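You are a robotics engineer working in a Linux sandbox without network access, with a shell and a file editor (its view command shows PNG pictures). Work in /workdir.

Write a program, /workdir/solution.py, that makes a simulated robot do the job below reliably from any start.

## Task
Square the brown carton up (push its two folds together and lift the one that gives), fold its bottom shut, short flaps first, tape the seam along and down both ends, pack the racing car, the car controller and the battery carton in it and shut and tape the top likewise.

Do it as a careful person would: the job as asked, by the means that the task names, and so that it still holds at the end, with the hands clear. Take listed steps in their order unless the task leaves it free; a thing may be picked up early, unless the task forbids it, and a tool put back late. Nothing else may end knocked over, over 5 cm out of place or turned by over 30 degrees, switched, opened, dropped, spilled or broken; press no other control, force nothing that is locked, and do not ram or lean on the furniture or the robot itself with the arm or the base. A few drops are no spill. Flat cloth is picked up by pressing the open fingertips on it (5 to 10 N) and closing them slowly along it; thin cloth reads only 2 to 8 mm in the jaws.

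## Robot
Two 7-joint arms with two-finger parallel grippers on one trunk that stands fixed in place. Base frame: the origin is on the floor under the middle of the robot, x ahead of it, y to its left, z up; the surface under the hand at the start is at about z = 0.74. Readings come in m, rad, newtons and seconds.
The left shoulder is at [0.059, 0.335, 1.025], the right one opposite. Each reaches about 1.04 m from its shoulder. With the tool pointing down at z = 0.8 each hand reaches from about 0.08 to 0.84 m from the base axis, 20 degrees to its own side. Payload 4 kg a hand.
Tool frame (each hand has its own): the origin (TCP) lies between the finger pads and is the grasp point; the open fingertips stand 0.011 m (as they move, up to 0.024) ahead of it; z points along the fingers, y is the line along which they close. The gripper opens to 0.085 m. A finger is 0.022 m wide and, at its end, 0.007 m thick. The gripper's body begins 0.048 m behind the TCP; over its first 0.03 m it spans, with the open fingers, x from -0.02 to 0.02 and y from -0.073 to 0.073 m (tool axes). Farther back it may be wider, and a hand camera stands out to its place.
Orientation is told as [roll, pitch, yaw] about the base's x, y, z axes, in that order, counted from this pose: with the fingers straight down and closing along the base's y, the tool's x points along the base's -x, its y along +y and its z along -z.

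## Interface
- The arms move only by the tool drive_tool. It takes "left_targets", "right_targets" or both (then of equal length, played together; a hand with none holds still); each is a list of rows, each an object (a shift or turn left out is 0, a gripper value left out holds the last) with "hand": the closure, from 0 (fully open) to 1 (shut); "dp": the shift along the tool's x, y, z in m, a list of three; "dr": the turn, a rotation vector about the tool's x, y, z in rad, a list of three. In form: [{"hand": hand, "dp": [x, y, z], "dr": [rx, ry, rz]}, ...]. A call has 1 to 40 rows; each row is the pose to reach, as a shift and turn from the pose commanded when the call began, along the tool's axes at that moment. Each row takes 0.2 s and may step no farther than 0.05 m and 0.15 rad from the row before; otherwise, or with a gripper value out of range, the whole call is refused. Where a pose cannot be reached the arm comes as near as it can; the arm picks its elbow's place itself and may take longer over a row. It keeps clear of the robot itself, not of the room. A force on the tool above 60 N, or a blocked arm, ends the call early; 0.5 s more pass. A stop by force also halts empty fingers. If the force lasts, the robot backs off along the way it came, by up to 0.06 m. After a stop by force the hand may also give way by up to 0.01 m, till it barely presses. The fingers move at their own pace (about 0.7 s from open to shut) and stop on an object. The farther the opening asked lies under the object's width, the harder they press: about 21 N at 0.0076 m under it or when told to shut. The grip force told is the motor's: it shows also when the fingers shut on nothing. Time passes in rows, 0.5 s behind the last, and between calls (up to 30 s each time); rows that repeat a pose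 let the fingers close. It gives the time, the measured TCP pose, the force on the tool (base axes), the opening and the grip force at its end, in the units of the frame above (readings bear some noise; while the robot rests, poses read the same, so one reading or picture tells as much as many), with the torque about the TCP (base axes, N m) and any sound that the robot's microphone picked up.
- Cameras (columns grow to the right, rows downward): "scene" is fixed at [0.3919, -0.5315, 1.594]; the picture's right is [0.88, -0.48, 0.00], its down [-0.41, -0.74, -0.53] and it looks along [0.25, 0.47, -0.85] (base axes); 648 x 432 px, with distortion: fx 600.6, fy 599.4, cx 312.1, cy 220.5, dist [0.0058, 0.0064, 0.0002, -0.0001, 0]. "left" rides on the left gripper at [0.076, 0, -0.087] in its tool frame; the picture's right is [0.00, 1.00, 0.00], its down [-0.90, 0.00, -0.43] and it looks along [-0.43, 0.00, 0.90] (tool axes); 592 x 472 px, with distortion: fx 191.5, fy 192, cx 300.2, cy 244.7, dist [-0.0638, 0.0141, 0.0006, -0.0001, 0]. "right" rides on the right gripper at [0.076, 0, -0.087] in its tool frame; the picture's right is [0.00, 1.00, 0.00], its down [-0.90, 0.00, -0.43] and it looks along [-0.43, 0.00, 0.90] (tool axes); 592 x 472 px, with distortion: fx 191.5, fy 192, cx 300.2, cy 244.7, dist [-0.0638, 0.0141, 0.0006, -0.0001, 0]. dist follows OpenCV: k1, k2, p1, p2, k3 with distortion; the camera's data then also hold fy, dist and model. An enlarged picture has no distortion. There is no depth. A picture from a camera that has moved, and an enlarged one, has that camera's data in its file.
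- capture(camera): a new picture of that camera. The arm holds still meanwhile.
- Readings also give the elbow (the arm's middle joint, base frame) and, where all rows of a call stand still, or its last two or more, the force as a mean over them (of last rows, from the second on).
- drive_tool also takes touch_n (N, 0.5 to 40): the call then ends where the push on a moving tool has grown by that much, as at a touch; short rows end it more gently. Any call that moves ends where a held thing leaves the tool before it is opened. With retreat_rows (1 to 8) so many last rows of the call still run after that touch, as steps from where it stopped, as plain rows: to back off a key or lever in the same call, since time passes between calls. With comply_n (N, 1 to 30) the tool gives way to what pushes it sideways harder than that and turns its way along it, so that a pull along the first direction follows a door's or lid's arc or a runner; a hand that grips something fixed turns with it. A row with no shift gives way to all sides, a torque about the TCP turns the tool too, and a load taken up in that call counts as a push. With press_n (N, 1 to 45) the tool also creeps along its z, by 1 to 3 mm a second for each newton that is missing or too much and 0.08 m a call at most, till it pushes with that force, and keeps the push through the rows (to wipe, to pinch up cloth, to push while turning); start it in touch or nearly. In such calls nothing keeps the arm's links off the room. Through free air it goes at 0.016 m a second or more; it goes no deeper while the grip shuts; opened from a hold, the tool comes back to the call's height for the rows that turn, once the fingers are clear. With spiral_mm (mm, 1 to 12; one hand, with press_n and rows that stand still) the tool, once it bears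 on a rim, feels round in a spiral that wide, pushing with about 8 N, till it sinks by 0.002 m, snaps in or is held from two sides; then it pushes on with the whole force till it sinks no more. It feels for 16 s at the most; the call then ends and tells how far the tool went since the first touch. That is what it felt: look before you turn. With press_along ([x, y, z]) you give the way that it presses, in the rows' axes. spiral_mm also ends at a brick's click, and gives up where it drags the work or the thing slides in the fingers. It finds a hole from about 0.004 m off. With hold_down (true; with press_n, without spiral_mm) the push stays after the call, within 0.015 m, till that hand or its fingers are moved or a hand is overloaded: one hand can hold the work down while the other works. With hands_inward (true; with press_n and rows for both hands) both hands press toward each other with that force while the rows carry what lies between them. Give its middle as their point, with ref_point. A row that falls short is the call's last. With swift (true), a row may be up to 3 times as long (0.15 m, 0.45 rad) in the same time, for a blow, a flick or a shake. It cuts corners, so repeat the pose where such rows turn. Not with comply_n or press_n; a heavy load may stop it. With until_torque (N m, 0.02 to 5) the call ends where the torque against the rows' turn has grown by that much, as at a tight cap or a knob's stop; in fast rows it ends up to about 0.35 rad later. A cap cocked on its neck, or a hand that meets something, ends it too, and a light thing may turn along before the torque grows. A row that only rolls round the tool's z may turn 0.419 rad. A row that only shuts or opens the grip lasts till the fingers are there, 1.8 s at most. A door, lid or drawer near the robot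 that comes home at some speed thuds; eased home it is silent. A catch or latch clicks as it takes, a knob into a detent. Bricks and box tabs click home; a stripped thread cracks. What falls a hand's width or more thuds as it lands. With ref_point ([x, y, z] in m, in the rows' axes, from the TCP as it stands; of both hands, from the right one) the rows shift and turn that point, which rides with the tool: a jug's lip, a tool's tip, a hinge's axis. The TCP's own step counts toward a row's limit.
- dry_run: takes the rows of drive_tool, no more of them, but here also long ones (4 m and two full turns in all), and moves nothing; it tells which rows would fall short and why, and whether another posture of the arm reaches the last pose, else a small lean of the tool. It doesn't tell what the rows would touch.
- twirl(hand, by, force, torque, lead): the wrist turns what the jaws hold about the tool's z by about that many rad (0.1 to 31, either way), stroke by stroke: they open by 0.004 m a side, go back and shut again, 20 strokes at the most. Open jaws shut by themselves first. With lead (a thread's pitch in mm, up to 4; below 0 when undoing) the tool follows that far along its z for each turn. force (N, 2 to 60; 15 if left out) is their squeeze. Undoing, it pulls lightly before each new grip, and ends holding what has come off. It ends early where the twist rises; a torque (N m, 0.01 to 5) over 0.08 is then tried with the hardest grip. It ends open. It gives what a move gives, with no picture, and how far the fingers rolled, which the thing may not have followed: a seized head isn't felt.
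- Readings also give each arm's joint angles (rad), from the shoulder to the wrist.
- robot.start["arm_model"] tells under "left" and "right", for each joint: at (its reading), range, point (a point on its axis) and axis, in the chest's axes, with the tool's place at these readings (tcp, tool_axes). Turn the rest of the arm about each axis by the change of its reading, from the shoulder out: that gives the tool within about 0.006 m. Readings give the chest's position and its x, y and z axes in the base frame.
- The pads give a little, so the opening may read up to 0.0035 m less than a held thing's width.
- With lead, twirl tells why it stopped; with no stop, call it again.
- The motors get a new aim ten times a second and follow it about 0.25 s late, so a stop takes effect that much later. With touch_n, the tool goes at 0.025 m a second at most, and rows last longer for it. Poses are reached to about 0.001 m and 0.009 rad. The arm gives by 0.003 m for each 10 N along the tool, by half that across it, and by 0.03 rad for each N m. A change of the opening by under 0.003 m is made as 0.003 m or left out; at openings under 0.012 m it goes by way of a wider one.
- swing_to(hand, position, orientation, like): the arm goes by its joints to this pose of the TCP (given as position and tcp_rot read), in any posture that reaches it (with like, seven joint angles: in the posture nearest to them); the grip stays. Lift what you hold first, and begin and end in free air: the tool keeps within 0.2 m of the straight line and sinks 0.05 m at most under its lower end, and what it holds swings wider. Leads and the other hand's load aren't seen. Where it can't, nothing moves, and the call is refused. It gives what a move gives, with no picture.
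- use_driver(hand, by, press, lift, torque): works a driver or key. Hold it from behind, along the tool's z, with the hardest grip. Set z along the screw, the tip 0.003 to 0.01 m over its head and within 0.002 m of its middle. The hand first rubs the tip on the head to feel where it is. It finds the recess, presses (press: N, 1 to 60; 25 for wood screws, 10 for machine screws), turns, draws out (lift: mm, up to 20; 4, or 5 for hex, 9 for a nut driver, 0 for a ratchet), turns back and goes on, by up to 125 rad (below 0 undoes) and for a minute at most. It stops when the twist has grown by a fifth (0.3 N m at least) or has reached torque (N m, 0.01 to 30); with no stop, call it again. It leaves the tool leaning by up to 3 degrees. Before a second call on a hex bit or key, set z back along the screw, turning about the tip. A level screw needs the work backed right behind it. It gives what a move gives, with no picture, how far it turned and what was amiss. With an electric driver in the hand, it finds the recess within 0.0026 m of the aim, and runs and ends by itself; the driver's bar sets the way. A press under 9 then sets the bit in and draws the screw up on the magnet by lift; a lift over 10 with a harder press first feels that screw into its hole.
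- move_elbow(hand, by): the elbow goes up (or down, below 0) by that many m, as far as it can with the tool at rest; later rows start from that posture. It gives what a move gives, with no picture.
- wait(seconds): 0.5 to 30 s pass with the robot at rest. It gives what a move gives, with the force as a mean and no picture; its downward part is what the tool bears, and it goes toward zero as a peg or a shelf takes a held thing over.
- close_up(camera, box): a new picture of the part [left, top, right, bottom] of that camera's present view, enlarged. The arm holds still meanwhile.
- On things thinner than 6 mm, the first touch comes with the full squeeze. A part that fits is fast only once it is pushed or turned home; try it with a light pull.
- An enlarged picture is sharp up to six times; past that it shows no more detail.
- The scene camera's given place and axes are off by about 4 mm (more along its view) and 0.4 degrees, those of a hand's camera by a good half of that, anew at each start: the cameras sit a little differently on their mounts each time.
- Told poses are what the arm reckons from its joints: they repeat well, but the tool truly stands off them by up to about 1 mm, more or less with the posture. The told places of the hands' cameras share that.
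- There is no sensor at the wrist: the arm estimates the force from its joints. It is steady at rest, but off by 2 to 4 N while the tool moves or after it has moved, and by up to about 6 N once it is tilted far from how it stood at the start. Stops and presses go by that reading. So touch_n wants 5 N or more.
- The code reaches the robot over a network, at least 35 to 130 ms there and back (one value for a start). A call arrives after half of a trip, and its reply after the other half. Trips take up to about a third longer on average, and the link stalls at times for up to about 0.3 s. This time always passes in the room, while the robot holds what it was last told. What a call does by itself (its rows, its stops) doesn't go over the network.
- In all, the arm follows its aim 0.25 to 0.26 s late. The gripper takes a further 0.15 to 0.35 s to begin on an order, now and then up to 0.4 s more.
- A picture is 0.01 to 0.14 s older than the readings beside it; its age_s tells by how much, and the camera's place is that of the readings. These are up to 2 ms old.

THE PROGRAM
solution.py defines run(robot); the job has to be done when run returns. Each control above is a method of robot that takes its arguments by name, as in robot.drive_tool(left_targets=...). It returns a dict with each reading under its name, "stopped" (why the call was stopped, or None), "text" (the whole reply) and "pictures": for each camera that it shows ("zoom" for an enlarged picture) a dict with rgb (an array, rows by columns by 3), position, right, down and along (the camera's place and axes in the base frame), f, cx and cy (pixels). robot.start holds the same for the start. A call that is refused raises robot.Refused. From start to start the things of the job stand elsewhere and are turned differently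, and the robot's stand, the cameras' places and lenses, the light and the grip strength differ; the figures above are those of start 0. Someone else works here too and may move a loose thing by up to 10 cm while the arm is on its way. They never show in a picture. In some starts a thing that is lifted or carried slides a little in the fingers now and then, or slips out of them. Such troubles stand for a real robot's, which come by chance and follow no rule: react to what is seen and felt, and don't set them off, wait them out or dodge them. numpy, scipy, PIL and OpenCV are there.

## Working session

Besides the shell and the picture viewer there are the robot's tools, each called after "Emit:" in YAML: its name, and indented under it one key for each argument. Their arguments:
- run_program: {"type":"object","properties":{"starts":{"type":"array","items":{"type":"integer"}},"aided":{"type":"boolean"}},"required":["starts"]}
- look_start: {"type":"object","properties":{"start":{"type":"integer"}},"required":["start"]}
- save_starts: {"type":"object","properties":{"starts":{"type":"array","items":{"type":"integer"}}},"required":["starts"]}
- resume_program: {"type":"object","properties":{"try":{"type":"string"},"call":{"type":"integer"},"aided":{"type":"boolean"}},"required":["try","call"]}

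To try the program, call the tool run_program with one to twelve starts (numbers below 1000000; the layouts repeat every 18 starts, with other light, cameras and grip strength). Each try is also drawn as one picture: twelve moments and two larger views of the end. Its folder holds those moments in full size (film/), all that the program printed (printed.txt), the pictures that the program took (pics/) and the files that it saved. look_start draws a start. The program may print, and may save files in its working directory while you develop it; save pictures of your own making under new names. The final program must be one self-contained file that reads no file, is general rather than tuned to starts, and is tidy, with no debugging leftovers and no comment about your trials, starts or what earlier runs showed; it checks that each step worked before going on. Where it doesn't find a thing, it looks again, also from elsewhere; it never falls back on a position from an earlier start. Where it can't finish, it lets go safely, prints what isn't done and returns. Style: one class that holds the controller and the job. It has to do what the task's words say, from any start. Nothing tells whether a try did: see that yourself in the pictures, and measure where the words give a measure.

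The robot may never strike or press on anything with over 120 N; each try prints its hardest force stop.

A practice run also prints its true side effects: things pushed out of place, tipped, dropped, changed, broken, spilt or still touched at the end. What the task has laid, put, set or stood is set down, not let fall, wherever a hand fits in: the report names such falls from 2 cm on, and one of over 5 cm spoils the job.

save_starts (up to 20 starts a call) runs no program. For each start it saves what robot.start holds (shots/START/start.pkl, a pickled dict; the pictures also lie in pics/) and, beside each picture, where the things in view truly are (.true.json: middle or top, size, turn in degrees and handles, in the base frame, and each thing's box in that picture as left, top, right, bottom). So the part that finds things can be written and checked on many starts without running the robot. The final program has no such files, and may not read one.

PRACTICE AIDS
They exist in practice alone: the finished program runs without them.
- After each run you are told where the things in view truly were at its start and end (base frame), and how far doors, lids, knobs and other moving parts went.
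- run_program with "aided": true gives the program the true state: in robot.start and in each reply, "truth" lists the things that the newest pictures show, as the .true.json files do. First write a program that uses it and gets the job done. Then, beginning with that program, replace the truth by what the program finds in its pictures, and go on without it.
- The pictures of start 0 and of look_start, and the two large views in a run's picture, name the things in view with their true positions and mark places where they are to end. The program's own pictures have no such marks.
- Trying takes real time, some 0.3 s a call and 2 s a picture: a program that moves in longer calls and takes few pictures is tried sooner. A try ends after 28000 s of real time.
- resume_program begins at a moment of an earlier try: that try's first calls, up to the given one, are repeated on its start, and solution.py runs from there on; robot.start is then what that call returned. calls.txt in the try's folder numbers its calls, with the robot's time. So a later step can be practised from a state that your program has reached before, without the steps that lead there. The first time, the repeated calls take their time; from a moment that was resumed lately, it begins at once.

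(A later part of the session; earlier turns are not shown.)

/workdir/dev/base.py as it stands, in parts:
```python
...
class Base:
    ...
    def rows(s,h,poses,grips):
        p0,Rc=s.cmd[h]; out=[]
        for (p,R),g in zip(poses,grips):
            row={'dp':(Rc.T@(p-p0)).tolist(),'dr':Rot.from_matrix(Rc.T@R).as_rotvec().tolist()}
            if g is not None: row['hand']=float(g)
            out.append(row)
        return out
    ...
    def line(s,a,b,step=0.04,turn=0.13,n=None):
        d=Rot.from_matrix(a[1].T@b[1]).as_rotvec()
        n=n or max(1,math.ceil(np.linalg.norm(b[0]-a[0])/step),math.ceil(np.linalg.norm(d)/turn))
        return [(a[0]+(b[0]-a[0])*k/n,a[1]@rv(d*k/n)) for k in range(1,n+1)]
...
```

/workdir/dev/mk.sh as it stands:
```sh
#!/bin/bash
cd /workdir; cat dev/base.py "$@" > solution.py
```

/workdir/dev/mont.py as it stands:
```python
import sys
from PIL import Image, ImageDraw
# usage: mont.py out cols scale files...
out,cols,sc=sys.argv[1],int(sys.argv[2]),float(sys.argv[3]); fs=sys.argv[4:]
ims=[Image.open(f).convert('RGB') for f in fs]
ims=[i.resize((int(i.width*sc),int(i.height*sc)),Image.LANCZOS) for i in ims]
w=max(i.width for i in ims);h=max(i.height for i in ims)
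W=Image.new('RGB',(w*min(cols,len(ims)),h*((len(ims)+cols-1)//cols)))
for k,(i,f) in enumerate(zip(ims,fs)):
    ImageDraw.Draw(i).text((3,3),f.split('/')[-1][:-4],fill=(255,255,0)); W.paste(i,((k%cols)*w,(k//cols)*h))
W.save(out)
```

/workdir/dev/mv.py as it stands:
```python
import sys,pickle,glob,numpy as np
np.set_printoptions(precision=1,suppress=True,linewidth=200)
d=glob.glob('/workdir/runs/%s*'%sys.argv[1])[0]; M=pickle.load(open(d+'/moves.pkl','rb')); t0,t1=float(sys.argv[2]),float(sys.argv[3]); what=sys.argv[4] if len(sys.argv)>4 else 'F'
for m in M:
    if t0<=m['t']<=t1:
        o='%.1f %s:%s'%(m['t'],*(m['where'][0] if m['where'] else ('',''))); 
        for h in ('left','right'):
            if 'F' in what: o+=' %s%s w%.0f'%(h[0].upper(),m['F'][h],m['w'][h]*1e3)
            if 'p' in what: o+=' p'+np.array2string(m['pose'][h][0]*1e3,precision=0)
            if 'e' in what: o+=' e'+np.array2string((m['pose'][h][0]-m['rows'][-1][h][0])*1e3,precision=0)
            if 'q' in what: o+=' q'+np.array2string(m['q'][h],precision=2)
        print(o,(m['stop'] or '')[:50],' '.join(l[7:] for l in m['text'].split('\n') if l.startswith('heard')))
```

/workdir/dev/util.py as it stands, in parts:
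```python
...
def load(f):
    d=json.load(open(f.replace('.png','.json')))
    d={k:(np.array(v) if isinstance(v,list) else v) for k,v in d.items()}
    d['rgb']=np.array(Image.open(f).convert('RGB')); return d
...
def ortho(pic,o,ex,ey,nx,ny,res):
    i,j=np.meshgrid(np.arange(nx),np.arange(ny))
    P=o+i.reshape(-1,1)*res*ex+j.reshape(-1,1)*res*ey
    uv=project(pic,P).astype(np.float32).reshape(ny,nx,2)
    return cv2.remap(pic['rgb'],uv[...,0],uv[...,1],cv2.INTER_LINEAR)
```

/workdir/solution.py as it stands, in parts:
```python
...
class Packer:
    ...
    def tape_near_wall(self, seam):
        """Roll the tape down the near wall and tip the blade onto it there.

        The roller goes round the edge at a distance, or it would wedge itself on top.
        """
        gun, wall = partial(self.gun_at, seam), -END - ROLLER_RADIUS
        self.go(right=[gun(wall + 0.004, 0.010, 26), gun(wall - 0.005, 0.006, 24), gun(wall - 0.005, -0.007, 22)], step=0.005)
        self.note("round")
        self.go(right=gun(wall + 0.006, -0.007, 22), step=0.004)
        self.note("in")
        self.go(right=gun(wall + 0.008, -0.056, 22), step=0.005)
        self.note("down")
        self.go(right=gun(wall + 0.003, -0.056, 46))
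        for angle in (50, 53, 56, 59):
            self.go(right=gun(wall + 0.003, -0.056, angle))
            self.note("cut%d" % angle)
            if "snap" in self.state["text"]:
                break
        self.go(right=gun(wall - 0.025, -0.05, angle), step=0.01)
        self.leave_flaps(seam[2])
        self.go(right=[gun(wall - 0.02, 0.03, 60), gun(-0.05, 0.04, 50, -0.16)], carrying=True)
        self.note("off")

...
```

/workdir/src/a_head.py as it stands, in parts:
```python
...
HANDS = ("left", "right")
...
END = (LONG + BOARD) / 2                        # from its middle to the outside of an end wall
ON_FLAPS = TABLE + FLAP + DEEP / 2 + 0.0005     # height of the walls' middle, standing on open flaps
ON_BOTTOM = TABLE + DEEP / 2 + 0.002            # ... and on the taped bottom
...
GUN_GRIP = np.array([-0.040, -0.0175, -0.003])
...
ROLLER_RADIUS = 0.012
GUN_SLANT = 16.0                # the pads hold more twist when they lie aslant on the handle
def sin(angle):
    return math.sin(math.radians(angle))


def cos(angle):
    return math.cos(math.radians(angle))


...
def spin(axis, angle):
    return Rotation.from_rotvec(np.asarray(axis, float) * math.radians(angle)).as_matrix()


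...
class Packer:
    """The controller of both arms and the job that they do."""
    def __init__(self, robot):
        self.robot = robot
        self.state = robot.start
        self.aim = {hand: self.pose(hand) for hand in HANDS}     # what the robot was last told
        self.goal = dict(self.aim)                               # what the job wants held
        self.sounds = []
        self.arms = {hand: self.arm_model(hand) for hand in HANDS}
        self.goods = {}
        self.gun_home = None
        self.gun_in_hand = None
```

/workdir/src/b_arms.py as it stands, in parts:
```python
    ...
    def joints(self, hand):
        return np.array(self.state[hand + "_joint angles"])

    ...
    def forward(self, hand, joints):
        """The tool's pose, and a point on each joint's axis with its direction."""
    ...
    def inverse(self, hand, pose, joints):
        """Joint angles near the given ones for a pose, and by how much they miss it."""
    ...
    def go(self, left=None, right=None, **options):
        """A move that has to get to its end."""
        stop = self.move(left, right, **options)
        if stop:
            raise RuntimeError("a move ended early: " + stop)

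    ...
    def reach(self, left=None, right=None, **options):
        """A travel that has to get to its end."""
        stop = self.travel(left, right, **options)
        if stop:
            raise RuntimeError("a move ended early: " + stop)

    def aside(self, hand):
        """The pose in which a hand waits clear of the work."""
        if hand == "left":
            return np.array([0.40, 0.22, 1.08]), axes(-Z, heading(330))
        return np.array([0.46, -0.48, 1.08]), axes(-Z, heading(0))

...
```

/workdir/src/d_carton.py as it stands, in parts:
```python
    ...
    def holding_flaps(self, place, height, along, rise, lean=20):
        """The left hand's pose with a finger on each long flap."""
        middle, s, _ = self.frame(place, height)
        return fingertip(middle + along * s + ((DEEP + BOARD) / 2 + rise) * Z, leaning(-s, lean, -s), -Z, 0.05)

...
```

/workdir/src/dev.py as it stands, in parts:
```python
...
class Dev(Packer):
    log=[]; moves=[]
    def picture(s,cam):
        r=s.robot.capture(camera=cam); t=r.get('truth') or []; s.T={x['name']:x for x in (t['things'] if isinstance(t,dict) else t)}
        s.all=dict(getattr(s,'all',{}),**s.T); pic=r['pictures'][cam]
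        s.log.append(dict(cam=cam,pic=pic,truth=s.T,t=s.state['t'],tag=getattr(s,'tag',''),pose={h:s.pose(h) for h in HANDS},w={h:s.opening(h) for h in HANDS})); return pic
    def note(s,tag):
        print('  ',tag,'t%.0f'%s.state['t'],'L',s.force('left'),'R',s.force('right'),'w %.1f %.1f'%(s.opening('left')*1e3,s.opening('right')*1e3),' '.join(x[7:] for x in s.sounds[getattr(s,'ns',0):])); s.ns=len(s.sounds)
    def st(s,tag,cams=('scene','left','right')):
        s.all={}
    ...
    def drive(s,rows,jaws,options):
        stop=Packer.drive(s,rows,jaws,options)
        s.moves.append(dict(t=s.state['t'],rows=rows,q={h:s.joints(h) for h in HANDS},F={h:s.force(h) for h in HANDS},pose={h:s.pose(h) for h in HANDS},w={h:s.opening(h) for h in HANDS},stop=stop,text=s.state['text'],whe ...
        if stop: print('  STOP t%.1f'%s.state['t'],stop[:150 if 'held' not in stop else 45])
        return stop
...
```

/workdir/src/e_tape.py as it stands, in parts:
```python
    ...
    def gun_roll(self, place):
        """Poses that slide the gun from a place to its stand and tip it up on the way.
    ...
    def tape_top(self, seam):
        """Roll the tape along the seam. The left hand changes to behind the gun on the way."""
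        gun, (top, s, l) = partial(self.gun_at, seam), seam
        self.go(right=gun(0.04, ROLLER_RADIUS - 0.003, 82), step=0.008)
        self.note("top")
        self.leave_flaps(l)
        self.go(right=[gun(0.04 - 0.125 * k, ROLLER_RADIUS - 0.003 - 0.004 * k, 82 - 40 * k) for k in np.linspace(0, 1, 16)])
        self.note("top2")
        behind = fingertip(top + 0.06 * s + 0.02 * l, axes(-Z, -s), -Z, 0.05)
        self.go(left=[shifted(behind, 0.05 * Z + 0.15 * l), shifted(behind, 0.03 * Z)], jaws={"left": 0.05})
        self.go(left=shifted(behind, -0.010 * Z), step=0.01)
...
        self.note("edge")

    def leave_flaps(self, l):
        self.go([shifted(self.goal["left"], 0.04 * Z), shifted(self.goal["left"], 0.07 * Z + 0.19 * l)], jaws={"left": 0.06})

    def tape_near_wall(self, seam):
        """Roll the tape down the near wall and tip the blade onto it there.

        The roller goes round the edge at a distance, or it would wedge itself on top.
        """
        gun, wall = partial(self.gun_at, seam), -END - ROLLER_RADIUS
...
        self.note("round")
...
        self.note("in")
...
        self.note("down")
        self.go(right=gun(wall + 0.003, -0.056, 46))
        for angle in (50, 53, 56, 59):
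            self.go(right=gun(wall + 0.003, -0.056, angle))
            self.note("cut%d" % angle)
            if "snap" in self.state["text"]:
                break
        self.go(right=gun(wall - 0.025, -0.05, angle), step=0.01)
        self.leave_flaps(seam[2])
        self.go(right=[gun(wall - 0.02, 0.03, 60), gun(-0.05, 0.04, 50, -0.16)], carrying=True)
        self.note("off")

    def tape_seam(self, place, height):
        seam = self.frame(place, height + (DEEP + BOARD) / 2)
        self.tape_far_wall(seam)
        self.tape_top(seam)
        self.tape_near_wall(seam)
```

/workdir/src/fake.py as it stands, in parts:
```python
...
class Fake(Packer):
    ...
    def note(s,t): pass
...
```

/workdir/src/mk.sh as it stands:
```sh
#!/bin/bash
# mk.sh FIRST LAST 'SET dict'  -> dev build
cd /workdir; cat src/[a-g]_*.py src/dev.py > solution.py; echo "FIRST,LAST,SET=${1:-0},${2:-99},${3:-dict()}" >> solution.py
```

```bash
cd /workdir
cat src/fake.py
python3 - <<'E'
import re
p='/workdir/src/e_tape.py'; t=open(p).read()
a=t.index('        self.go(right=[gun(-0.085 - (END'); b=t.index('    def leave_flaps')
t=t[:a]+'''        self.go(right=[gun(-0.085 - (END - 0.085) * k, ROLLER_RADIUS - 0.006, 42 - 8 * k) for k in np.linspace(0, 1, 7)])
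        self.note("edge")

'''+t[b:]
a=t.index('        self.go(right=[gun(wall + 0.004, 0.010, 26)'); b=t.index('        self.go(right=gun(wall + 0.003, -0.056, 46))')
t=t[:a]+'''        self.go(right=[gun(wall + 0.004, 0.011, 33), gun(wall - 0.004, 0.006, 32), gun(wall - 0.004, -0.006, 32)], step=0.005)
        self.note("round")
        self.go(right=gun(wall + 0.006, -0.006, 32), step=0.004)
        self.note("in")
        self.go(right=gun(wall + 0.008, -0.056, 32), step=0.005)
        self.note("down")
'''+t[b:]
open(p,'w').write(t)
E
cat > dev/scan.py <<'E'
import sys; A=sys.argv[1:]; sys.argv=sys.argv[:1]; __name__='x'
exec(open('/workdir/src/fake.py').read())
class S(Fake):
    def drive(s,rows,jaws,options):
        for r in rows[::-1][::3][::-1]:
            for h in HANDS:
                if np.allclose(r[h][0],s.last[h][0]): continue
                q,m=s.inverse(h,r[h],s.joints(h)); s.state[h+'_joint angles']=q; s.worst[h]=max(s.worst[h],m if s.on else 0)
                if h=='right' and s.gun_in_hand is not None and s.on:
                    o,G=s.gun_in_hand; e=r[h][0]+r[h][1]@(o+G@[-0.152,-0.0175,0]); P=s.forward(h,q)[2]; sh=s.arms[h]['point'][1]
                    d=[np.linalg.norm(e-(sh+k*(P[3]-sh)))+0.02*min(1,4*k) for k in np.linspace(0,1,12)]+[np.linalg.norm(e-sh+k*Z)+0.02 for k in (0.07,0.1,0.15)]
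                    s.clear=min(s.clear,min(d))
            s.last=r
        s.on=True; s.aim=rows[-1]; s.state['text']='snap'
def test(place,height):
    s=S(8); s.last=s.aim; s.worst=dict(left=0,right=0); s.on=False; s.clear=9
    s.reach(s.holding_flaps(place,height,-0.06,0),s.aside('right'))
    turn=(np.diag([1.0,-1.0,-1.0])@spin(Y,GUN_SLANT)).T; s.gun_in_hand=(-turn@GUN_GRIP,turn)
    s.reach(right=s.gun_roll((0.6,-0.55,10))[-1]); s.worst=dict(left=0,right=0); s.clear=9
    s.tape_seam(place,height); return '%2.0f/%2.0f/%3.0f'%(1e3*s.worst['left'],1e3*s.worst['right'],1e3*s.clear)
if not 'NOSCAN' in globals():
  for x,y in eval(A[0]):
    print(x,y,' | '.join(' '.join(test((x,y,a),h) for a in eval(A[1])) for h in (ON_FLAPS,ON_BOTTOM)),flush=True)
E
(python3 dev/scan.py "[(0.47,-0.12),(0.47,-0.15),(0.47,-0.18),(0.49,-0.11),(0.49,-0.14),(0.49,-0.17)]" "(6,11,16,21,26)" > tmp/s1.txt &
python3 dev/scan.py "[(0.49,-0.2),(0.51,-0.12),(0.51,-0.15),(0.51,-0.18),(0.51,-0.21),(0.53,-0.17)]" "(6,11,16,21,26)" > tmp/s2.txt; wait); cat tmp/s1.txt tmp/s2.txt
```

```text
"""kinematic stand-in: python3 src/fake.py start [first last]"""
import sys,pickle,glob,json
sys.path.insert(0,'/workdir/dev')
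exec(''.join(open(f).read() for f in sorted(glob.glob('/workdir/src/[a-g]_*.py'))))
from lay import things
np.set_printoptions(precision=2,suppress=True,linewidth=170)
def segdist(a,b,c,d):
    t=np.linspace(0,1,9)[:,None]; return np.linalg.norm((a+t*(b-a))[:,None]-(c+t*(d-c))[None],axis=2).min()
class Fake(Packer):
    def __init__(s,i):
        class R: start=pickle.load(open('/workdir/shots/%d/start.pkl'%i,'rb'))
        Packer.__init__(s,R); s.state=dict(s.state); s.T=things(i); s.t=0; s.seen=set()
    def drive(s,rows,jaws,options):
        import traceback; where=([(0,0)]+[(f.name,f.lineno) for f in traceback.extract_stack() if f.name not in('drive','move','go','reach','travel','lift','<module>','<lambda>','grip')])[-1]
        s.t+=0.2*len(rows)+0.65
        for r in rows:
            P={}
            for h in HANDS:
                q,m=s.inverse(h,r[h],s.joints(h)); s.state[h+'_joint angles']=q; p,R,pts,_=s.forward(h,q); P[h]=[pts[1],pts[3],pts[5],p-0.09*R[:,2]]
                wd=s.wrist_distance(h,r[h])
                if (m>0.002 or wd>0.722 or wd<0.255) and (where[0],h) not in s.seen: s.seen.add((where[0],h)); print('  !',where,h,'miss %.3f wrist %.3f'%(m,wd),q)
            d=min(segdist(*P['left'][i:i+2],*P['right'][j:j+2]) for i in range(3) for j in range(3))
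            if d<0.115 and (where[0],0) not in s.seen: s.seen.add((where[0],0)); print('  close',where,'%.3f'%d)
        s.aim=rows[-1]; s.state['text']=''
    def picture(s,c): return None
    th=90
    def note(s,t): pass
    def st(s,t,c=0): pass
    def wait(s,t): s.t+=t
    def check_gun(s): pass
    def xy(s,n): t=s.T[n]; return (t['centre'][0],t['centre'][1],t['yaw'])
    def see_all(s,p):
        s.goods={n:s.xy(n) for n in GOODS}; s.gun_seen=s.xy('red tape gun') if 'red tape gun' in s.T else (0.6,-0.56,20)
        t=s.T['brown carton back wall']; ax=t['axis']; d=unit([ax[1],-ax[0],0]); c=np.array(t['pivot'])+0.205*d; s.carton_seen=(c[0],c[1],bearing(d))
    def see_good(s,n,p): return s.goods[n]
    def see_gun(s,p): return s.gun_seen
    def see_carton(s,sh,g,p): return tuple(g)
if __name__=='__main__':
    last=int(sys.argv[2]) if len(sys.argv)>2 else 99
    for i in map(int,sys.argv[1].split(',')):
        s=Fake(i); print('start',i)
        for k,f in enumerate(s.steps()[:last]):
            try: f()
            except RuntimeError as e: print('FAIL',e); break
            s.seen=set()
        print('  t%.0f'%s.t)
0.47 -0.12  0/68/189  0/39/162  0/ 8/138  0/ 0/120  0/ 0/109 |  0/75/182  0/45/153  0/13/126  0/ 0/106  0/ 0/ 95
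0.47 -0.15  0/52/161  0/21/135  0/ 0/114  0/ 0/101  0/ 0/ 89 |  0/57/153  0/26/125  0/ 0/100  0/ 0/ 84  0/ 0/ 82
0.47 -0.18  0/32/134  0/ 2/110  0/ 0/ 93  0/ 0/ 84  0/ 0/ 74 |  0/37/125  0/ 6/ 98  0/ 0/ 77  0/ 0/ 70  0/ 0/ 73
0.49 -0.11  0/60/205  0/31/179  0/ 2/157  0/ 0/141  0/ 0/126 |  0/67/197  0/38/169  0/ 7/145  0/ 0/127  0/ 0/117
0.49 -0.14  0/46/178  0/16/153  0/ 0/134  0/ 0/122  0/ 0/108 |  0/52/169  0/22/142  0/ 0/120  0/ 0/106  0/ 0/103
0.49 -0.17  0/29/152  0/ 0/129  0/ 0/114  0/ 0/102  0/ 0/ 94 |  0/34/142  0/ 3/117  0/ 0/ 99  0/ 0/ 92  0/ 0/ 93
0.49 -0.2 10/ 9/127  7/ 0/109  3/ 0/ 99  0/ 0/ 86  0/ 0/ 82 |  0/14/116  0/ 0/ 94  0/ 0/ 83  0/ 0/ 83  0/ 0/ 91
0.51 -0.12  0/43/204  0/14/180  0/ 0/161  0/ 0/146  0/ 6/132 |  0/50/195  0/21/170  0/ 0/148  0/ 0/134  0/ 1/129
0.51 -0.15  0/29/179  0/ 0/157  0/ 0/141  0/ 0/127  0/ 7/118 |  0/36/169  0/ 5/145  0/ 0/127  0/ 0/118  0/ 1/116
0.51 -0.18 10/12/155  7/ 0/136  3/ 0/124  0/ 0/110  0/ 8/105 |  0/18/143  0/ 0/122  0/ 0/110  0/ 0/106  0/ 2/109
0.51 -0.21 24/ 0/133 20/ 0/119 17/ 0/106 13/ 0/ 99 10/14/ 97 |  7/ 0/120  3/ 0/104  0/ 0/ 98  0/ 0/ 99  0/ 5/108
0.53 -0.17 15/ 7/175 12/ 0/157  8/ 0/142  5/ 9/130  1/22/124 |  0/13/163  0/ 0/144  0/ 0/132  0/ 4/127  0/16/129
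```

```bash
cd /workdir && for wp in "0.50, -0.14, 19.0" "0.495, -0.13, 21.0" "0.505, -0.15, 18.0"; do sed -i "s/^WORK_PLACE = .*/WORK_PLACE = ($wp)/" src/a_head.py; echo "== $wp"; python3 src/fake.py 8 | cut -c1-130; done
```

```text
== 0.50, -0.14, 19.0
start 8
  close ('fold_flaps', 547) 0.115
  close ('fold_flaps', 547) 0.115
  t521
== 0.495, -0.13, 21.0
start 8
  close ('fold_flaps', 547) 0.115
  close ('fold_flaps', 547) 0.115
  t522
== 0.505, -0.15, 18.0
start 8
  close ('fold_flaps', 547) 0.115
  close ('fold_flaps', 547) 0.115
  t521
```

```bash
cd /workdir && sed -i "s/^WORK_PLACE = .*/WORK_PLACE = (0.50, -0.14, 19.0)/" src/a_head.py && python3 - <<'E'
p='/workdir/src/e_tape.py'; t=open(p).read()
t=t.replace('''        self.go(right=gun(wall + 0.003, -0.056, 46))
''','''        self.sounds = []
        self.go(right=gun(wall + 0.003, -0.056, 46))
''').replace('if "snap" in self.state["text"]:','if "snap" in "".join(self.sounds):')
open(p,'w').write(t)
p='/workdir/src/dev.py'; t=open(p).read()
t=t.replace("' '.join(x[7:] for x in s.sounds[getattr(s,'ns',0):])); s.ns=len(s.sounds)","' '.join(x[7:] for x in s.heard_log)); s.heard_log.clear()")
t=t.replace("    log=[]; moves=[]","    log=[]; moves=[]; heard_log=[]").replace("        stop=Packer.drive(s,rows,jaws,options)\n","        stop=Packer.drive(s,rows,jaws,options); s.heard_log+=[l for l in s.state['text'].split('\\n') if l.startswith('heard')]\n")
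open(p,'w').write(t)
E
src/mk.sh 0 99
```

```text
(no output)
```

Emit:
run_program:
  starts: [8]
  aided: true

```text
start 8: the program ran to its end; ended at 568 s after 272 calls; force stops 0; side effects: none; picture: runs/054_start8/film.png
truly, at the start (base frame, m): racing car middle [0.407, 0.065, 0.758], turned 96.0 degrees; brown carton inside top [0.599, -0.01, 0.828], turned -119.0 degrees; car controller middle [0.515, 0.179, 0.756], turned -117.0 degrees; battery carton middle [0.787, 0.203, 0.766], turned -27.0 degrees; spoiler middle [0.615, 0.355, 0.771], turned -90.0 degrees; brown carton back bottom flap middle [0.474, -0.135, 0.752], turned to 0.0 degrees (shut 90.0, open 0.0); brown carton right bottom flap middle [0.461, -0.168, 0.745], turned to -0.0 degrees (shut 90.0, open 0.0); brown carton back wall middle [0.557, -0.18, 0.752], turned to 178.0 degrees (shut 90.0, open 0.0); lamp bar middle [0.57, 0.428, 0.76], turned -90.0 degrees; brown carton right wall middle [0.54, -0.211, 0.745], turned to 2.0 degrees (shut 90.0, open 0.0); brown carton left bottom flap middle [0.576, 0.043, 0.749], turned to 0.0 degrees (shut 90.0, open 0.0); aerial tube middle [0.65, 0.485, 0.818], turned -90.0 degrees; brown carton front bottom flap middle [0.556, 0.014, 0.742], turned to 0.0 degrees (shut 90.0, open 0.0); bumper middle [0.57, 0.492, 0.762], turned -90.0 degrees; brown carton back top flap middle [0.639, -0.225, 0.752], turned to 0.0 degrees (shut 90.0, open 0.0); brown carton right top flap middle [0.619, -0.254, 0.745], turned to -0.0 degrees (shut 90.0, open 0.0)
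truly, at the end (base frame, m): brown carton middle [0.467, -0.06, 0.792], turned 18.0 degrees; red tape gun middle [0.545, -0.479, 0.769], turned -14.0 degrees; brown carton back top flap middle [0.514, -0.182, 0.843], turned to 90.2 degrees (shut 90.0, open 0.0); brown carton back wall middle [0.528, -0.223, 0.792], turned to 92.2 degrees (shut 90.0, open 0.0); spoiler middle [0.615, 0.355, 0.771], turned -90.0 degrees; brown carton left top flap middle [0.422, -0.165, 0.839], turned to 90.0 degrees (shut 90.0, open 0.0); brown carton front top flap middle [0.481, -0.101, 0.843], turned to 90.2 degrees (shut 90.0, open 0.0); brown carton left wall middle [0.382, -0.18, 0.792], turned to 87.8 degrees (shut 90.0, open 0.0); brown carton right top flap middle [0.573, -0.118, 0.839], turned to 90.0 degrees (shut 90.0, open 0.0)
truly, parts that move: brown carton back bottom flap turns from 90 (shut) to 0 (open) degrees: 0 at the start, -1.5 to 90.3 on the way, 90 at the end; brown carton right bottom flap turns from 90 (shut) to 0 (open) degrees: -0 at the start, -0 to 97.6 on the way, 89.7 at the end; brown carton back wall turns from 90 (shut) to 0 (open) degrees: 178 at the start, 45.9 to 178 on the way, 92.2 at the end; brown carton right wall turns from 90 (shut) to 0 (open) degrees: 2 at the start, 2 to 134.1 on the way, 87.8 at the end; brown carton left bottom flap turns from 90 (shut) to 0 (open) degrees: 0 at the start, 0 to 90.4 on the way, 89.7 at the end; brown carton front bottom flap turns from 90 (shut) to 0 (open) degrees: 0 at the start, -1.5 to 90.3 on the way, 90 at the end; brown carton back top flap turns from 90 (shut) to 0 (open) degrees: 0 at the start, -1.4 to 90.3 on the way, 90.2 at the end; brown carton right top flap turns from 90 (shut)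 to 0 (open) degrees: -0 at the start, -0 to 90 on the way, 90 at the end
 22.6 rip
   round t264 L [-0.5  2.  14.8] R [ 1.2  1.9 -1.7] w 51.1 21.8 
   in t265 L [-0.2  1.7 14.9] R [-3.  -2.  -0.3] w 51.4 22.9 rip
   down t268 L [ 0.   1.  15.3] R [-3.7 -1.8 -0.3] w 51.4 23.3 rip
   cut50 t270 L [ 0.1  1.5 15.1] R [-3.3 -2.   0. ] w 51.4 22.9 snap
   off t276 L [-0.5  1.  -0.6] R [ 1.2  1.2 -2.3] w 59.6 22.6 
step 5 t296.5
bottom up t301 0.4968 -0.1383 21.8 wall 88 z 0.8760 bb=90 fb=90 ft=2 lb=90 rb=90
  STOP t324.4 stopped in row 5 (left hand): the held thing 
step 6 t328.2
open t336 0.5017 -0.1401 19.1 wall 88 z 0.7920 bb=90 fb=90 lb=90 rb=90
   took t352 L [-0.9  3.7 -2.2] R [1.  0.1 1.5] w 54.4 0.0 
   set t361 L [-1.3  0.1 -0.1] R [ 1.6 -0.4 -0.1] w 54.4 0.0 
open t369 0.5017 -0.1401 19.1 wall 88 z 0.7920 bb=90 fb=90 lb=90 rb=90
   took t386 L [-1.8  0.7  2.1] R [1.9 0.6 0.2] w 38.1 0.0 
   set t395 L [-0.1  1.1 -2.2] R [ 1.3 -0.3  0.7] w 38.1 0.0 
open t405 0.5017 -0.1401 19.1 wall 88 z 0.7920 bb=90 fb=90 lb=90 rb=90
   took t423 L [-2.9  0.  -1.1] R [2.2 0.7 1.3] w 59.9 0.0 
   set t432 L [-1.3 -1.  -3.7] R [ 1.  -1.3  1.9] w 59.9 0.0 
step 7 t438.6
open t441 0.4970 -0.1420 18.7 wall 88 z 0.7920 bb=90 fb=90 lb=90 rb=90
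   r71 t462 L [-1.9  1.8  3.6] R [ 3.4 -3.6  8. ] w 85.8 0.0 
   r90 t466 L [-0.2 -0.8  0. ] R [ 1.8  1.1 16.5] w 85.1 0.0 
   held t477 L [-3.4  3.6 15.6] R [ 2.1  0.9 16.1] w 51.1 0.0 
shut t482 0.4940 -0.1430 18.7 wall 88 z 0.7920 bb=90 bt=90 fb=90 ft=90 lb=90 lt=90 rb=90 rt=90
step 8 t482.0
gun (0.541, -0.479, -14.0)
   inhand [1.2 0.3 1.9] beta 15.7
   pressed t504 L [-3.5  4.1 16.1] R [ 5.8  2.2 -0.3] w 51.4 22.6 rip
   wall t508 L [-3.4  4.  16. ] R [ 5.9  2.4 -3.4] w 51.4 22.9 rip, snap, rip, rip
   corner t509 L [-3.3  3.8 15.7] R [4.6 2.8 0. ] w 51.1 22.6 
   top t513 L [-3.   4.1 15.8] R [4.2 1.7 7.6] w 51.1 26.3 rip, rip
   top2 t519 L [-2.6 -0.1 -1.3] R [2.8 0.8 2.4] w 60.3 23.7 rip, rip, rip
   edge t526 L [-4.6  4.8 12. ] R [2.9 1.5 4.6] w 50.7 23.3 rip
   round t529 L [-4.5  4.7 11.8] R [ 2.4  1.9 -2.6] w 50.7 21.8 
   in t530 L [-2.5  3.8 11.4] R [-3.  -0.8  0.5] w 50.7 22.9 rip
   down t533 L [-2.6  4.  11.4] R [-3.8  0.7  0. ] w 50.7 23.3 rip, snap, rip
   cut50 t535 L [-2.1  3.3 11.1] R [-5.4 -3.1  1.1] w 50.7 22.9 
   cut53 t536 L [-0.4  2.5 10.4] R [-6.8 -3.2  4.2] w 50.7 22.9 
   cut56 t536 L [ 0.6  2.3 10.1] R [-8.8 -5.1  5.9] w 50.7 22.9 
   cut59 t537 L [ 1.3  2.  10.4] R [-9.9 -4.1  8.7] w 50.7 23.3 
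   off t543 L [-0.8  2.9 -1.2] R [ 2.5  0.9 -1. ] w 60.7 22.6 snap
step 9 t563.5
```

View /workdir/runs/054_start8/film.png

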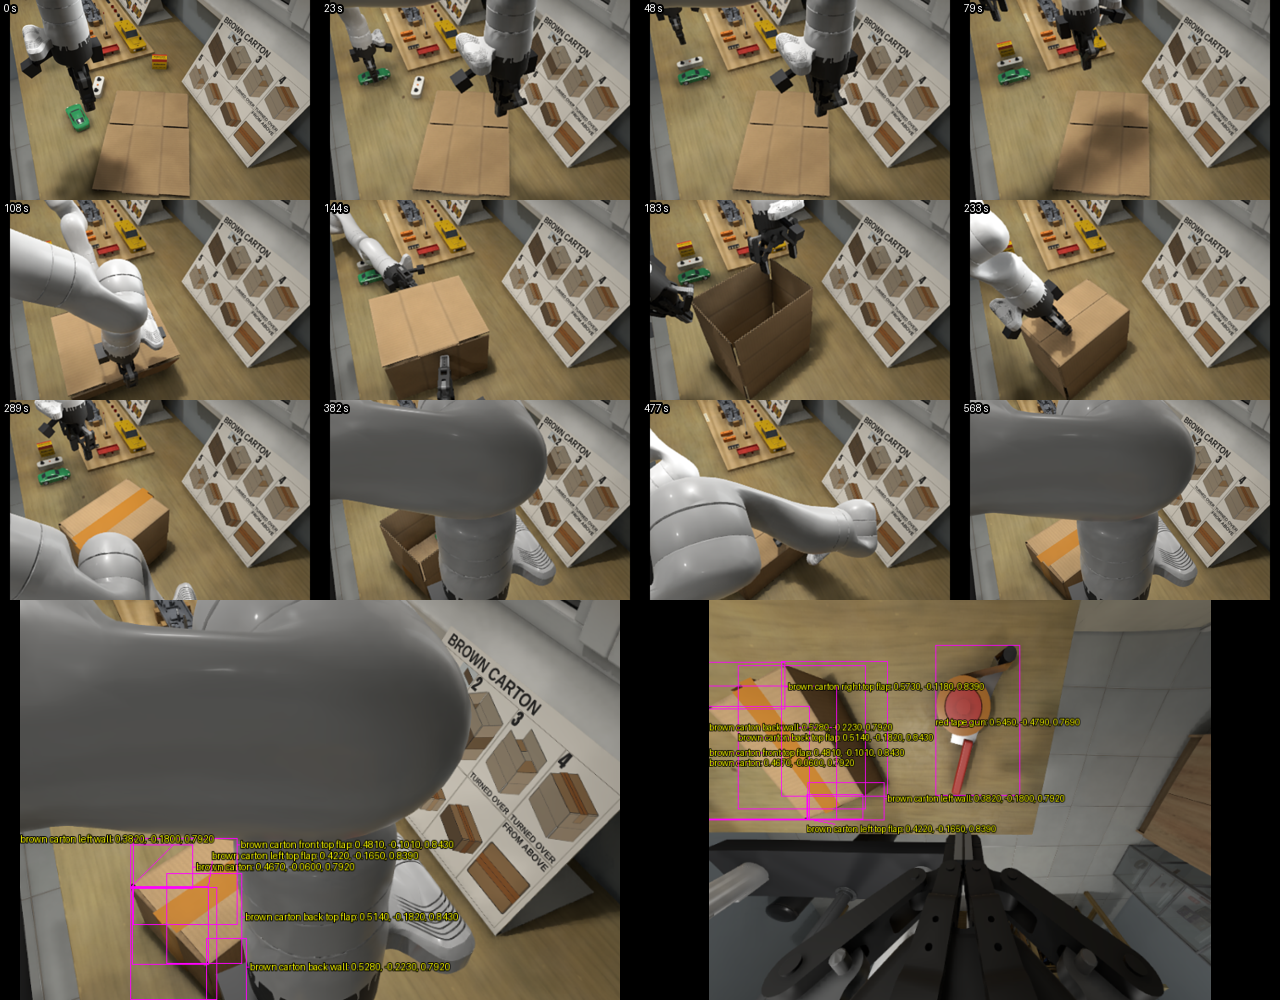

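```bash
cd /workdir; head -c 3000 runs/054_start8/printed.txt; python3 - <<'E'
import glob,subprocess
f=sorted(glob.glob('/workdir/runs/054_start8/pics/*.png')); print([x.split('/')[-1][:-4] for x in f])
E
```

```text
step 0 t0.0
   took t16 L [-0.1  0.4  1.4] R [ 0.3 -0.2  1.2] w 54.4 0.0 
   set t23 L [-0.9 -0.6 -0.9] R [ 1.2 -2.   2.5] w 54.4 0.0 
   took t37 L [ 0.4 -0.3 -0.8] R [ 1.8 -1.   1.8] w 38.1 0.0 
   set t45 L [-1.9  1.1 -0.9] R [ 1.7 -0.5  1.7] w 38.1 0.0 
   took t61 L [-1.3  1.1  0.4] R [ 1.9 -0.7  1.2] w 31.8 0.0 
   set t68 L [-1.6 -0.3 -1.8] R [ 1.3 -1.   0.6] w 31.8 0.0 
step 1 t73.2
flat t79 0.5972 -0.1060 61.4  
flat t95 0.4711 -0.1991 88.3  
  STOP t107.9 stopped in row 27 (left hand): the held thing
step 2 t133.4
lying t135 0.4724 -0.1126 88.9 wall 90 z 0.8283 
  STOP t153.2 stopped in row 5 (left hand): the held thing 
step 3 t156.2
standing t160 0.5023 -0.1404 88.9 wall 90 z 0.8760 
standing t178 0.4999 -0.1399 19.3 wall 90 z 0.8760 
   r71 t199 L [-0.1  1.3  3.9] R [ 2.  -1.4 10.6] w 85.1 0.0 
   r90 t203 L [-1.3 -0.3 -0.5] R [-1.5 -1.3 16.6] w 85.1 0.0 
   held t214 L [-0.6  1.5 16.7] R [-1.4 -2.7 14.8] w 51.1 0.0 
bottom up t220 0.4970 -0.1393 21.8 wall 88 z 0.8760 bb=90 bt=2 fb=90 ft=2 lb=90 rb=90
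step 4 t219.9
gun (0.538, -0.478, -14.0)
   inhand [1.  0.1 2.3] beta 15.5
   pressed t242 L [ 0.  -0.4 16.6] R [ 7.2  2.9 -2.4] w 51.4 22.6 
   wall t245 L [-0.6 -0.4 16.7] R [ 6.6  3.4 -3.1] w 51.4 22.9 rip, rip
   corner t246 L [ 0.  -0.6 16.3] R [ 5.   2.4 -0.5] w 51.4 22.6 rip
   top t250 L [ 0.  -0.6 16.6] R [ 3.2  2.1 11.7] w 51.4 21.8 rip
   top2 t256 L [-2.7 -0.6  1.2] R [3.4 2.3 5.3] w 59.6 22.6 rip, rip
   edge t262 L [-0.5  1.9 14.9] R [2.5 1.9 3.8] w 51.1 22.6 rip
   round t264 L [-0.5  2.  14.8] R [ 1.2  1.9 -1.7] w 51.1 21.8 
   in t265 L [-0.2  1.7 14.9] R [-3.  -2.  -0.3] w 51.4 22.9 rip
   down t268 L [ 0.   1.  15.3] R [-3.7 -1.8 -0.3] w 51.4 23.3 rip
   cut50 t270 L [ 0.1  1.5 15.1] R [-3.3 -2.   0. ] w 51.4 22.9 snap
   off t276 L [-0.5  1.  -0.6] R [ 1.2  1.2 -2.3] w 59.6 22.6 
step 5 t296.5
bottom up t301 0.4968 -0.1383 21.8 wall 88 z 0.8760 bb=90 fb=90 ft=2 lb=90 rb=90
  STOP t324.4 stopped in row 5 (left hand): the held thing 
step 6 t328.2
open t336 0.5017 -0.1401 19.1 wall 88 z 0.7920 bb=90 fb=90 lb=90 rb=90
   took t352 L [-0.9  3.7 -2.2] R [1.  0.1 1.5] w 54.4 0.0 
   set t361 L [-1.3  0.1 -0.1] R [ 1.6 -0.4 -0.1] w 54.4 0.0 
open t369 0.5017 -0.1401 19.1 wall 88 z 0.7920 bb=90 fb=90 lb=90 rb=90
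   took t386 L [-1.8  0.7  2.1] R [1.9 0.6 0.2] w 38.1 0.0 
   set t395 L [-0.1  1.1 -2.2] R [ 1.3 -0.3  0.7] w 38.1 0.0 
open t405 0.5017 -0.1401 19.1 wall 88 z 0.7920 bb=90 fb=90 lb=90 rb=90
   took t423 L [-2.9  0.  -1.1] R [2.2 0.7 1.3] w 59.9 0.0 
   set t432 L [-1.3 -1.  -3.7] R [ 1.  -1.3  1.9] w 59.9 0.0 
step 7 t438.6
open t441 0.4970 -0.1420 18.7 wall 88 z 0.7920 bb=90 fb=90 lb=90 rb=90
   r71 t462 L [-1.9  1.8  3.6] R [ 3.4 -3.6  8. ] w 85.8 0.0 
   r90 t466 L [-0.2 -0.8  0. ] R [ 1.8  1.1 16.5] w 85.1 0.0 
   held t477 L [-3.4  3.6 15.6] R [ 2.1  0.9 16.1] w 51.1 0.0 
shut t482 0.4940 -0.1430 18.7 wall 88 z 0.7920 bb=90 bt=90 fb=90 ft=90 lb=90 lt=90 rb=90 rt=90
step 8 t482.0
gun (0.541, -0.479, -14.0)
   ['000_left', '000_right', '000_scene', '002_left', '003_right', '004_scene', '006_left', '022_left', '038_left', '055_right', '056_left', '065_right', '066_left', '085_right', '086_left', '100_right', '101_left', '111_right', '112_left', '132_right', '133_left', '135_right', '145_right', '173_left', '175_right', '177_right', '178_left', '193_right', '194_left', '198_left', '213_right', '214_left', '217_left', '233_right', '234_left', '237_left', '252_right', '253_left', '271_right', '272_left', '274_right', '284_right', '313_left', '315_right']
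```

```bash
cd /workdir; P=runs/054_start8/pics; python3 dev/mont.py tmp/m.png 3 0.75 $P/173_left.png $P/175_right.png $P/252_right.png $P/313_left.png $P/315_right.png $P/284_right.png; python3 dev/mv.py 054 500 545 F; grep -n "" runs/054_start8/calls.txt | awk -F' ' '$2>478 && $2<512' | cut -d: -f2 | tr '\n' ';'
```

```text
500.1 tape_far_wall:614 L[-3.6  4.  16.1] w51 R[ 0.3  1.3 -1.4] w22  
502.8 tape_far_wall:615 L[-3.7  4.  16.1] w51 R[ 0.4  1.9 -1.2] w22  
504.3 tape_far_wall:617 L[-3.5  4.1 16.1] w51 R[ 5.8  2.2 -0.3] w23  rip
507.6 tape_far_wall:619 L[-3.4  4.  16. ] w51 R[ 5.9  2.4 -3.4] w23  rip, snap, rip, rip
509.2 tape_far_wall:621 L[-3.3  3.8 15.7] w51 R[4.6 2.8 0. ] w23  
512.6 tape_top:628 L[-3.   4.1 15.8] w51 R[4.2 1.7 7.6] w26  rip, rip
515.4 leave_flaps:640 L[-2.6 -0.2 -0.9] w60 R[3.5 1.3 9.5] w26  
519.2 tape_top:631 L[-2.6 -0.1 -1.3] w60 R[2.8 0.8 2.4] w24  rip, rip, rip
522.1 tape_top:634 L[-1.9  1.3 -1. ] w50 R[3.3 1.6 3.3] w24  
524.3 tape_top:635 L[-4.8  4.5 11.9] w51 R[3.6 1.7 2.8] w24  
526.3 tape_top:636 L[-4.6  4.8 12. ] w51 R[2.9 1.5 4.6] w23  rip
528.8 tape_near_wall:648 L[-4.5  4.7 11.8] w51 R[ 2.4  1.9 -2.6] w22  
530.0 tape_near_wall:650 L[-2.5  3.8 11.4] w51 R[-3.  -0.8  0.5] w23  rip
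532.8 tape_near_wall:652 L[-2.6  4.  11.4] w51 R[-3.8  0.7  0. ] w23  rip, snap, rip
533.9 tape_near_wall:655 L[-2.4  3.  11.2] w51 R[-1.  -0.3 -2.2] w23  
534.7 tape_near_wall:657 L[-2.1  3.3 11.1] w51 R[-5.4 -3.1  1.1] w23  
535.5 tape_near_wall:657 L[-0.4  2.5 10.4] w51 R[-6.8 -3.2  4.2] w23  
536.3 tape_near_wall:657 L[ 0.6  2.3 10.1] w51 R[-8.8 -5.1  5.9] w23  
537.2 tape_near_wall:657 L[ 1.3  2.  10.4] w51 R[-9.9 -4.1  8.7] w23  
538.4 tape_near_wall:661 L[ 0.9  2.5 11.2] w50 R[ 4.1  0.8 -0.7] w23  
541.2 leave_flaps:640 L[-1.1  2.  -1. ] w60 R[ 2.2  1.8 -1.5] w23  
543.4 tape_near_wall:663 L[-0.8  2.9 -1.2] w61 R[ 2.5  0.9 -1. ] w23  snap
228 478.5 s drive_tool;229 482.0 s drive_tool;230 482.1 s capture;231 482.2 s capture;232 484.8 s drive_tool;233 484.9 s capture;234 486.5 s drive_tool;235 487.5 s drive_tool;236 489.9 s drive_tool;237 491.3 s drive_tool;238 496.3 s drive_tool;239 497.5 s drive_tool;240 500.1 s drive_tool;241 502.8 s drive_tool;242 502.9 s capture;243 504.3 s drive_tool;244 507.6 s drive_tool;245 509.2 s drive_tool;
```

View /workdir/tmp/m.png

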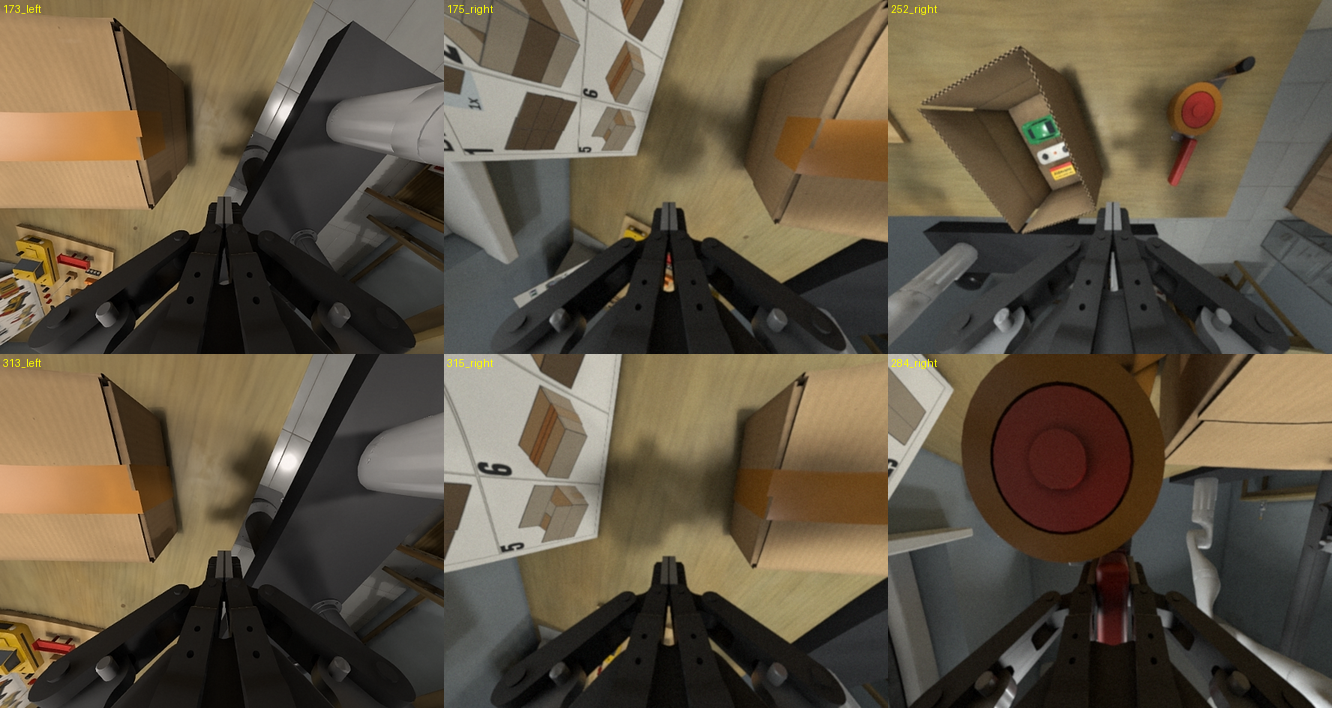

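```bash
cd /workdir && cat > dev/walls.py <<'E'
import sys; sys.path.insert(0,'/workdir/dev')
from util import *
def wallpic(f,place,zmid,end):
    p=load(f); a=math.radians(place[2]); s=np.array([math.cos(a),math.sin(a),0]); l=np.array([-s[1],s[0],0])
    o=np.array([place[0],place[1],zmid])+end*0.12175*s-0.07*l+0.065*np.array([0,0,1.])
    im=ortho(p,o,l,np.array([0,0,-1.]),280,260,0.0005); im=np.clip(im*(170/np.percentile(im[40:220],90)),0,255).astype(np.uint8)
    for k in range(0,110,10): y=int((0.065-0.05225+k/1000)/0.0005); cv2.line(im,(0,y),(14 if k%50 else 28,y),(255,255,255),1)
    return im
if __name__=='__main__':
    P='runs/%s/pics/'%sys.argv[1]; out=[]
    for a in sys.argv[2:]:
        n,x,y,h,z,e=a.split(','); out.append(wallpic(P+n+'.png',(float(x),float(y),float(h)),float(z),int(e)))
    Image.fromarray(np.hstack(out)).save('tmp/m.png')
E
python3 dev/walls.py 054_start8 173_left,0.4968,-0.1383,21.8,0.876,-1 175_right,0.4968,-0.1383,21.8,0.876,1 313_left,0.4975,-0.1415,18.5,0.792,-1 315_right,0.4975,-0.1415,18.5,0.792,1
```

```text
(no output)
```

View /workdir/tmp/m.png

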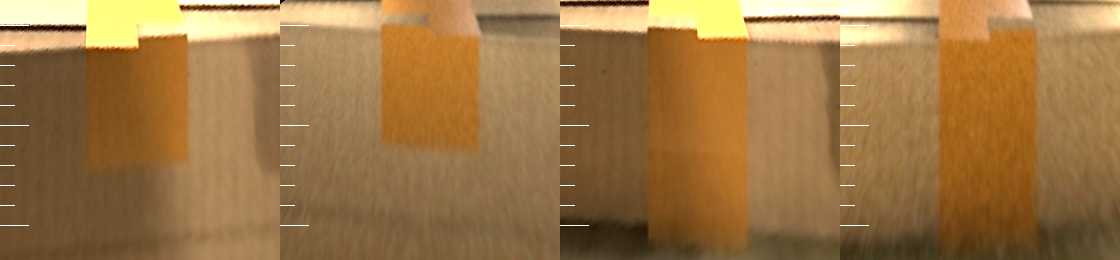

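```bash
cd /workdir && sed -i 's/-0\.066/-0.048/g; s/-0\.056/-0.046/g; s/wall - 0.025, -0.05, angle/wall - 0.025, -0.04, angle/' src/e_tape.py && grep -n "0.048\|0.046" src/e_tape.py | cut -c1-150; src/mk.sh 0 99
```

```text
54:        self.go(right=[gun(wall + 0.012, 0.02, 70), gun(wall + 0.012, -0.048, 80), gun(wall + 0.008, -0.048, 90)], carrying=True)
56:        self.go(right=gun(wall - 0.011, -0.048, 90), step=0.006)
91:        self.go(right=gun(wall + 0.008, -0.046, 32), step=0.005)
94:        self.go(right=gun(wall + 0.003, -0.046, 46))
96:            self.go(right=gun(wall + 0.003, -0.046, angle))
```

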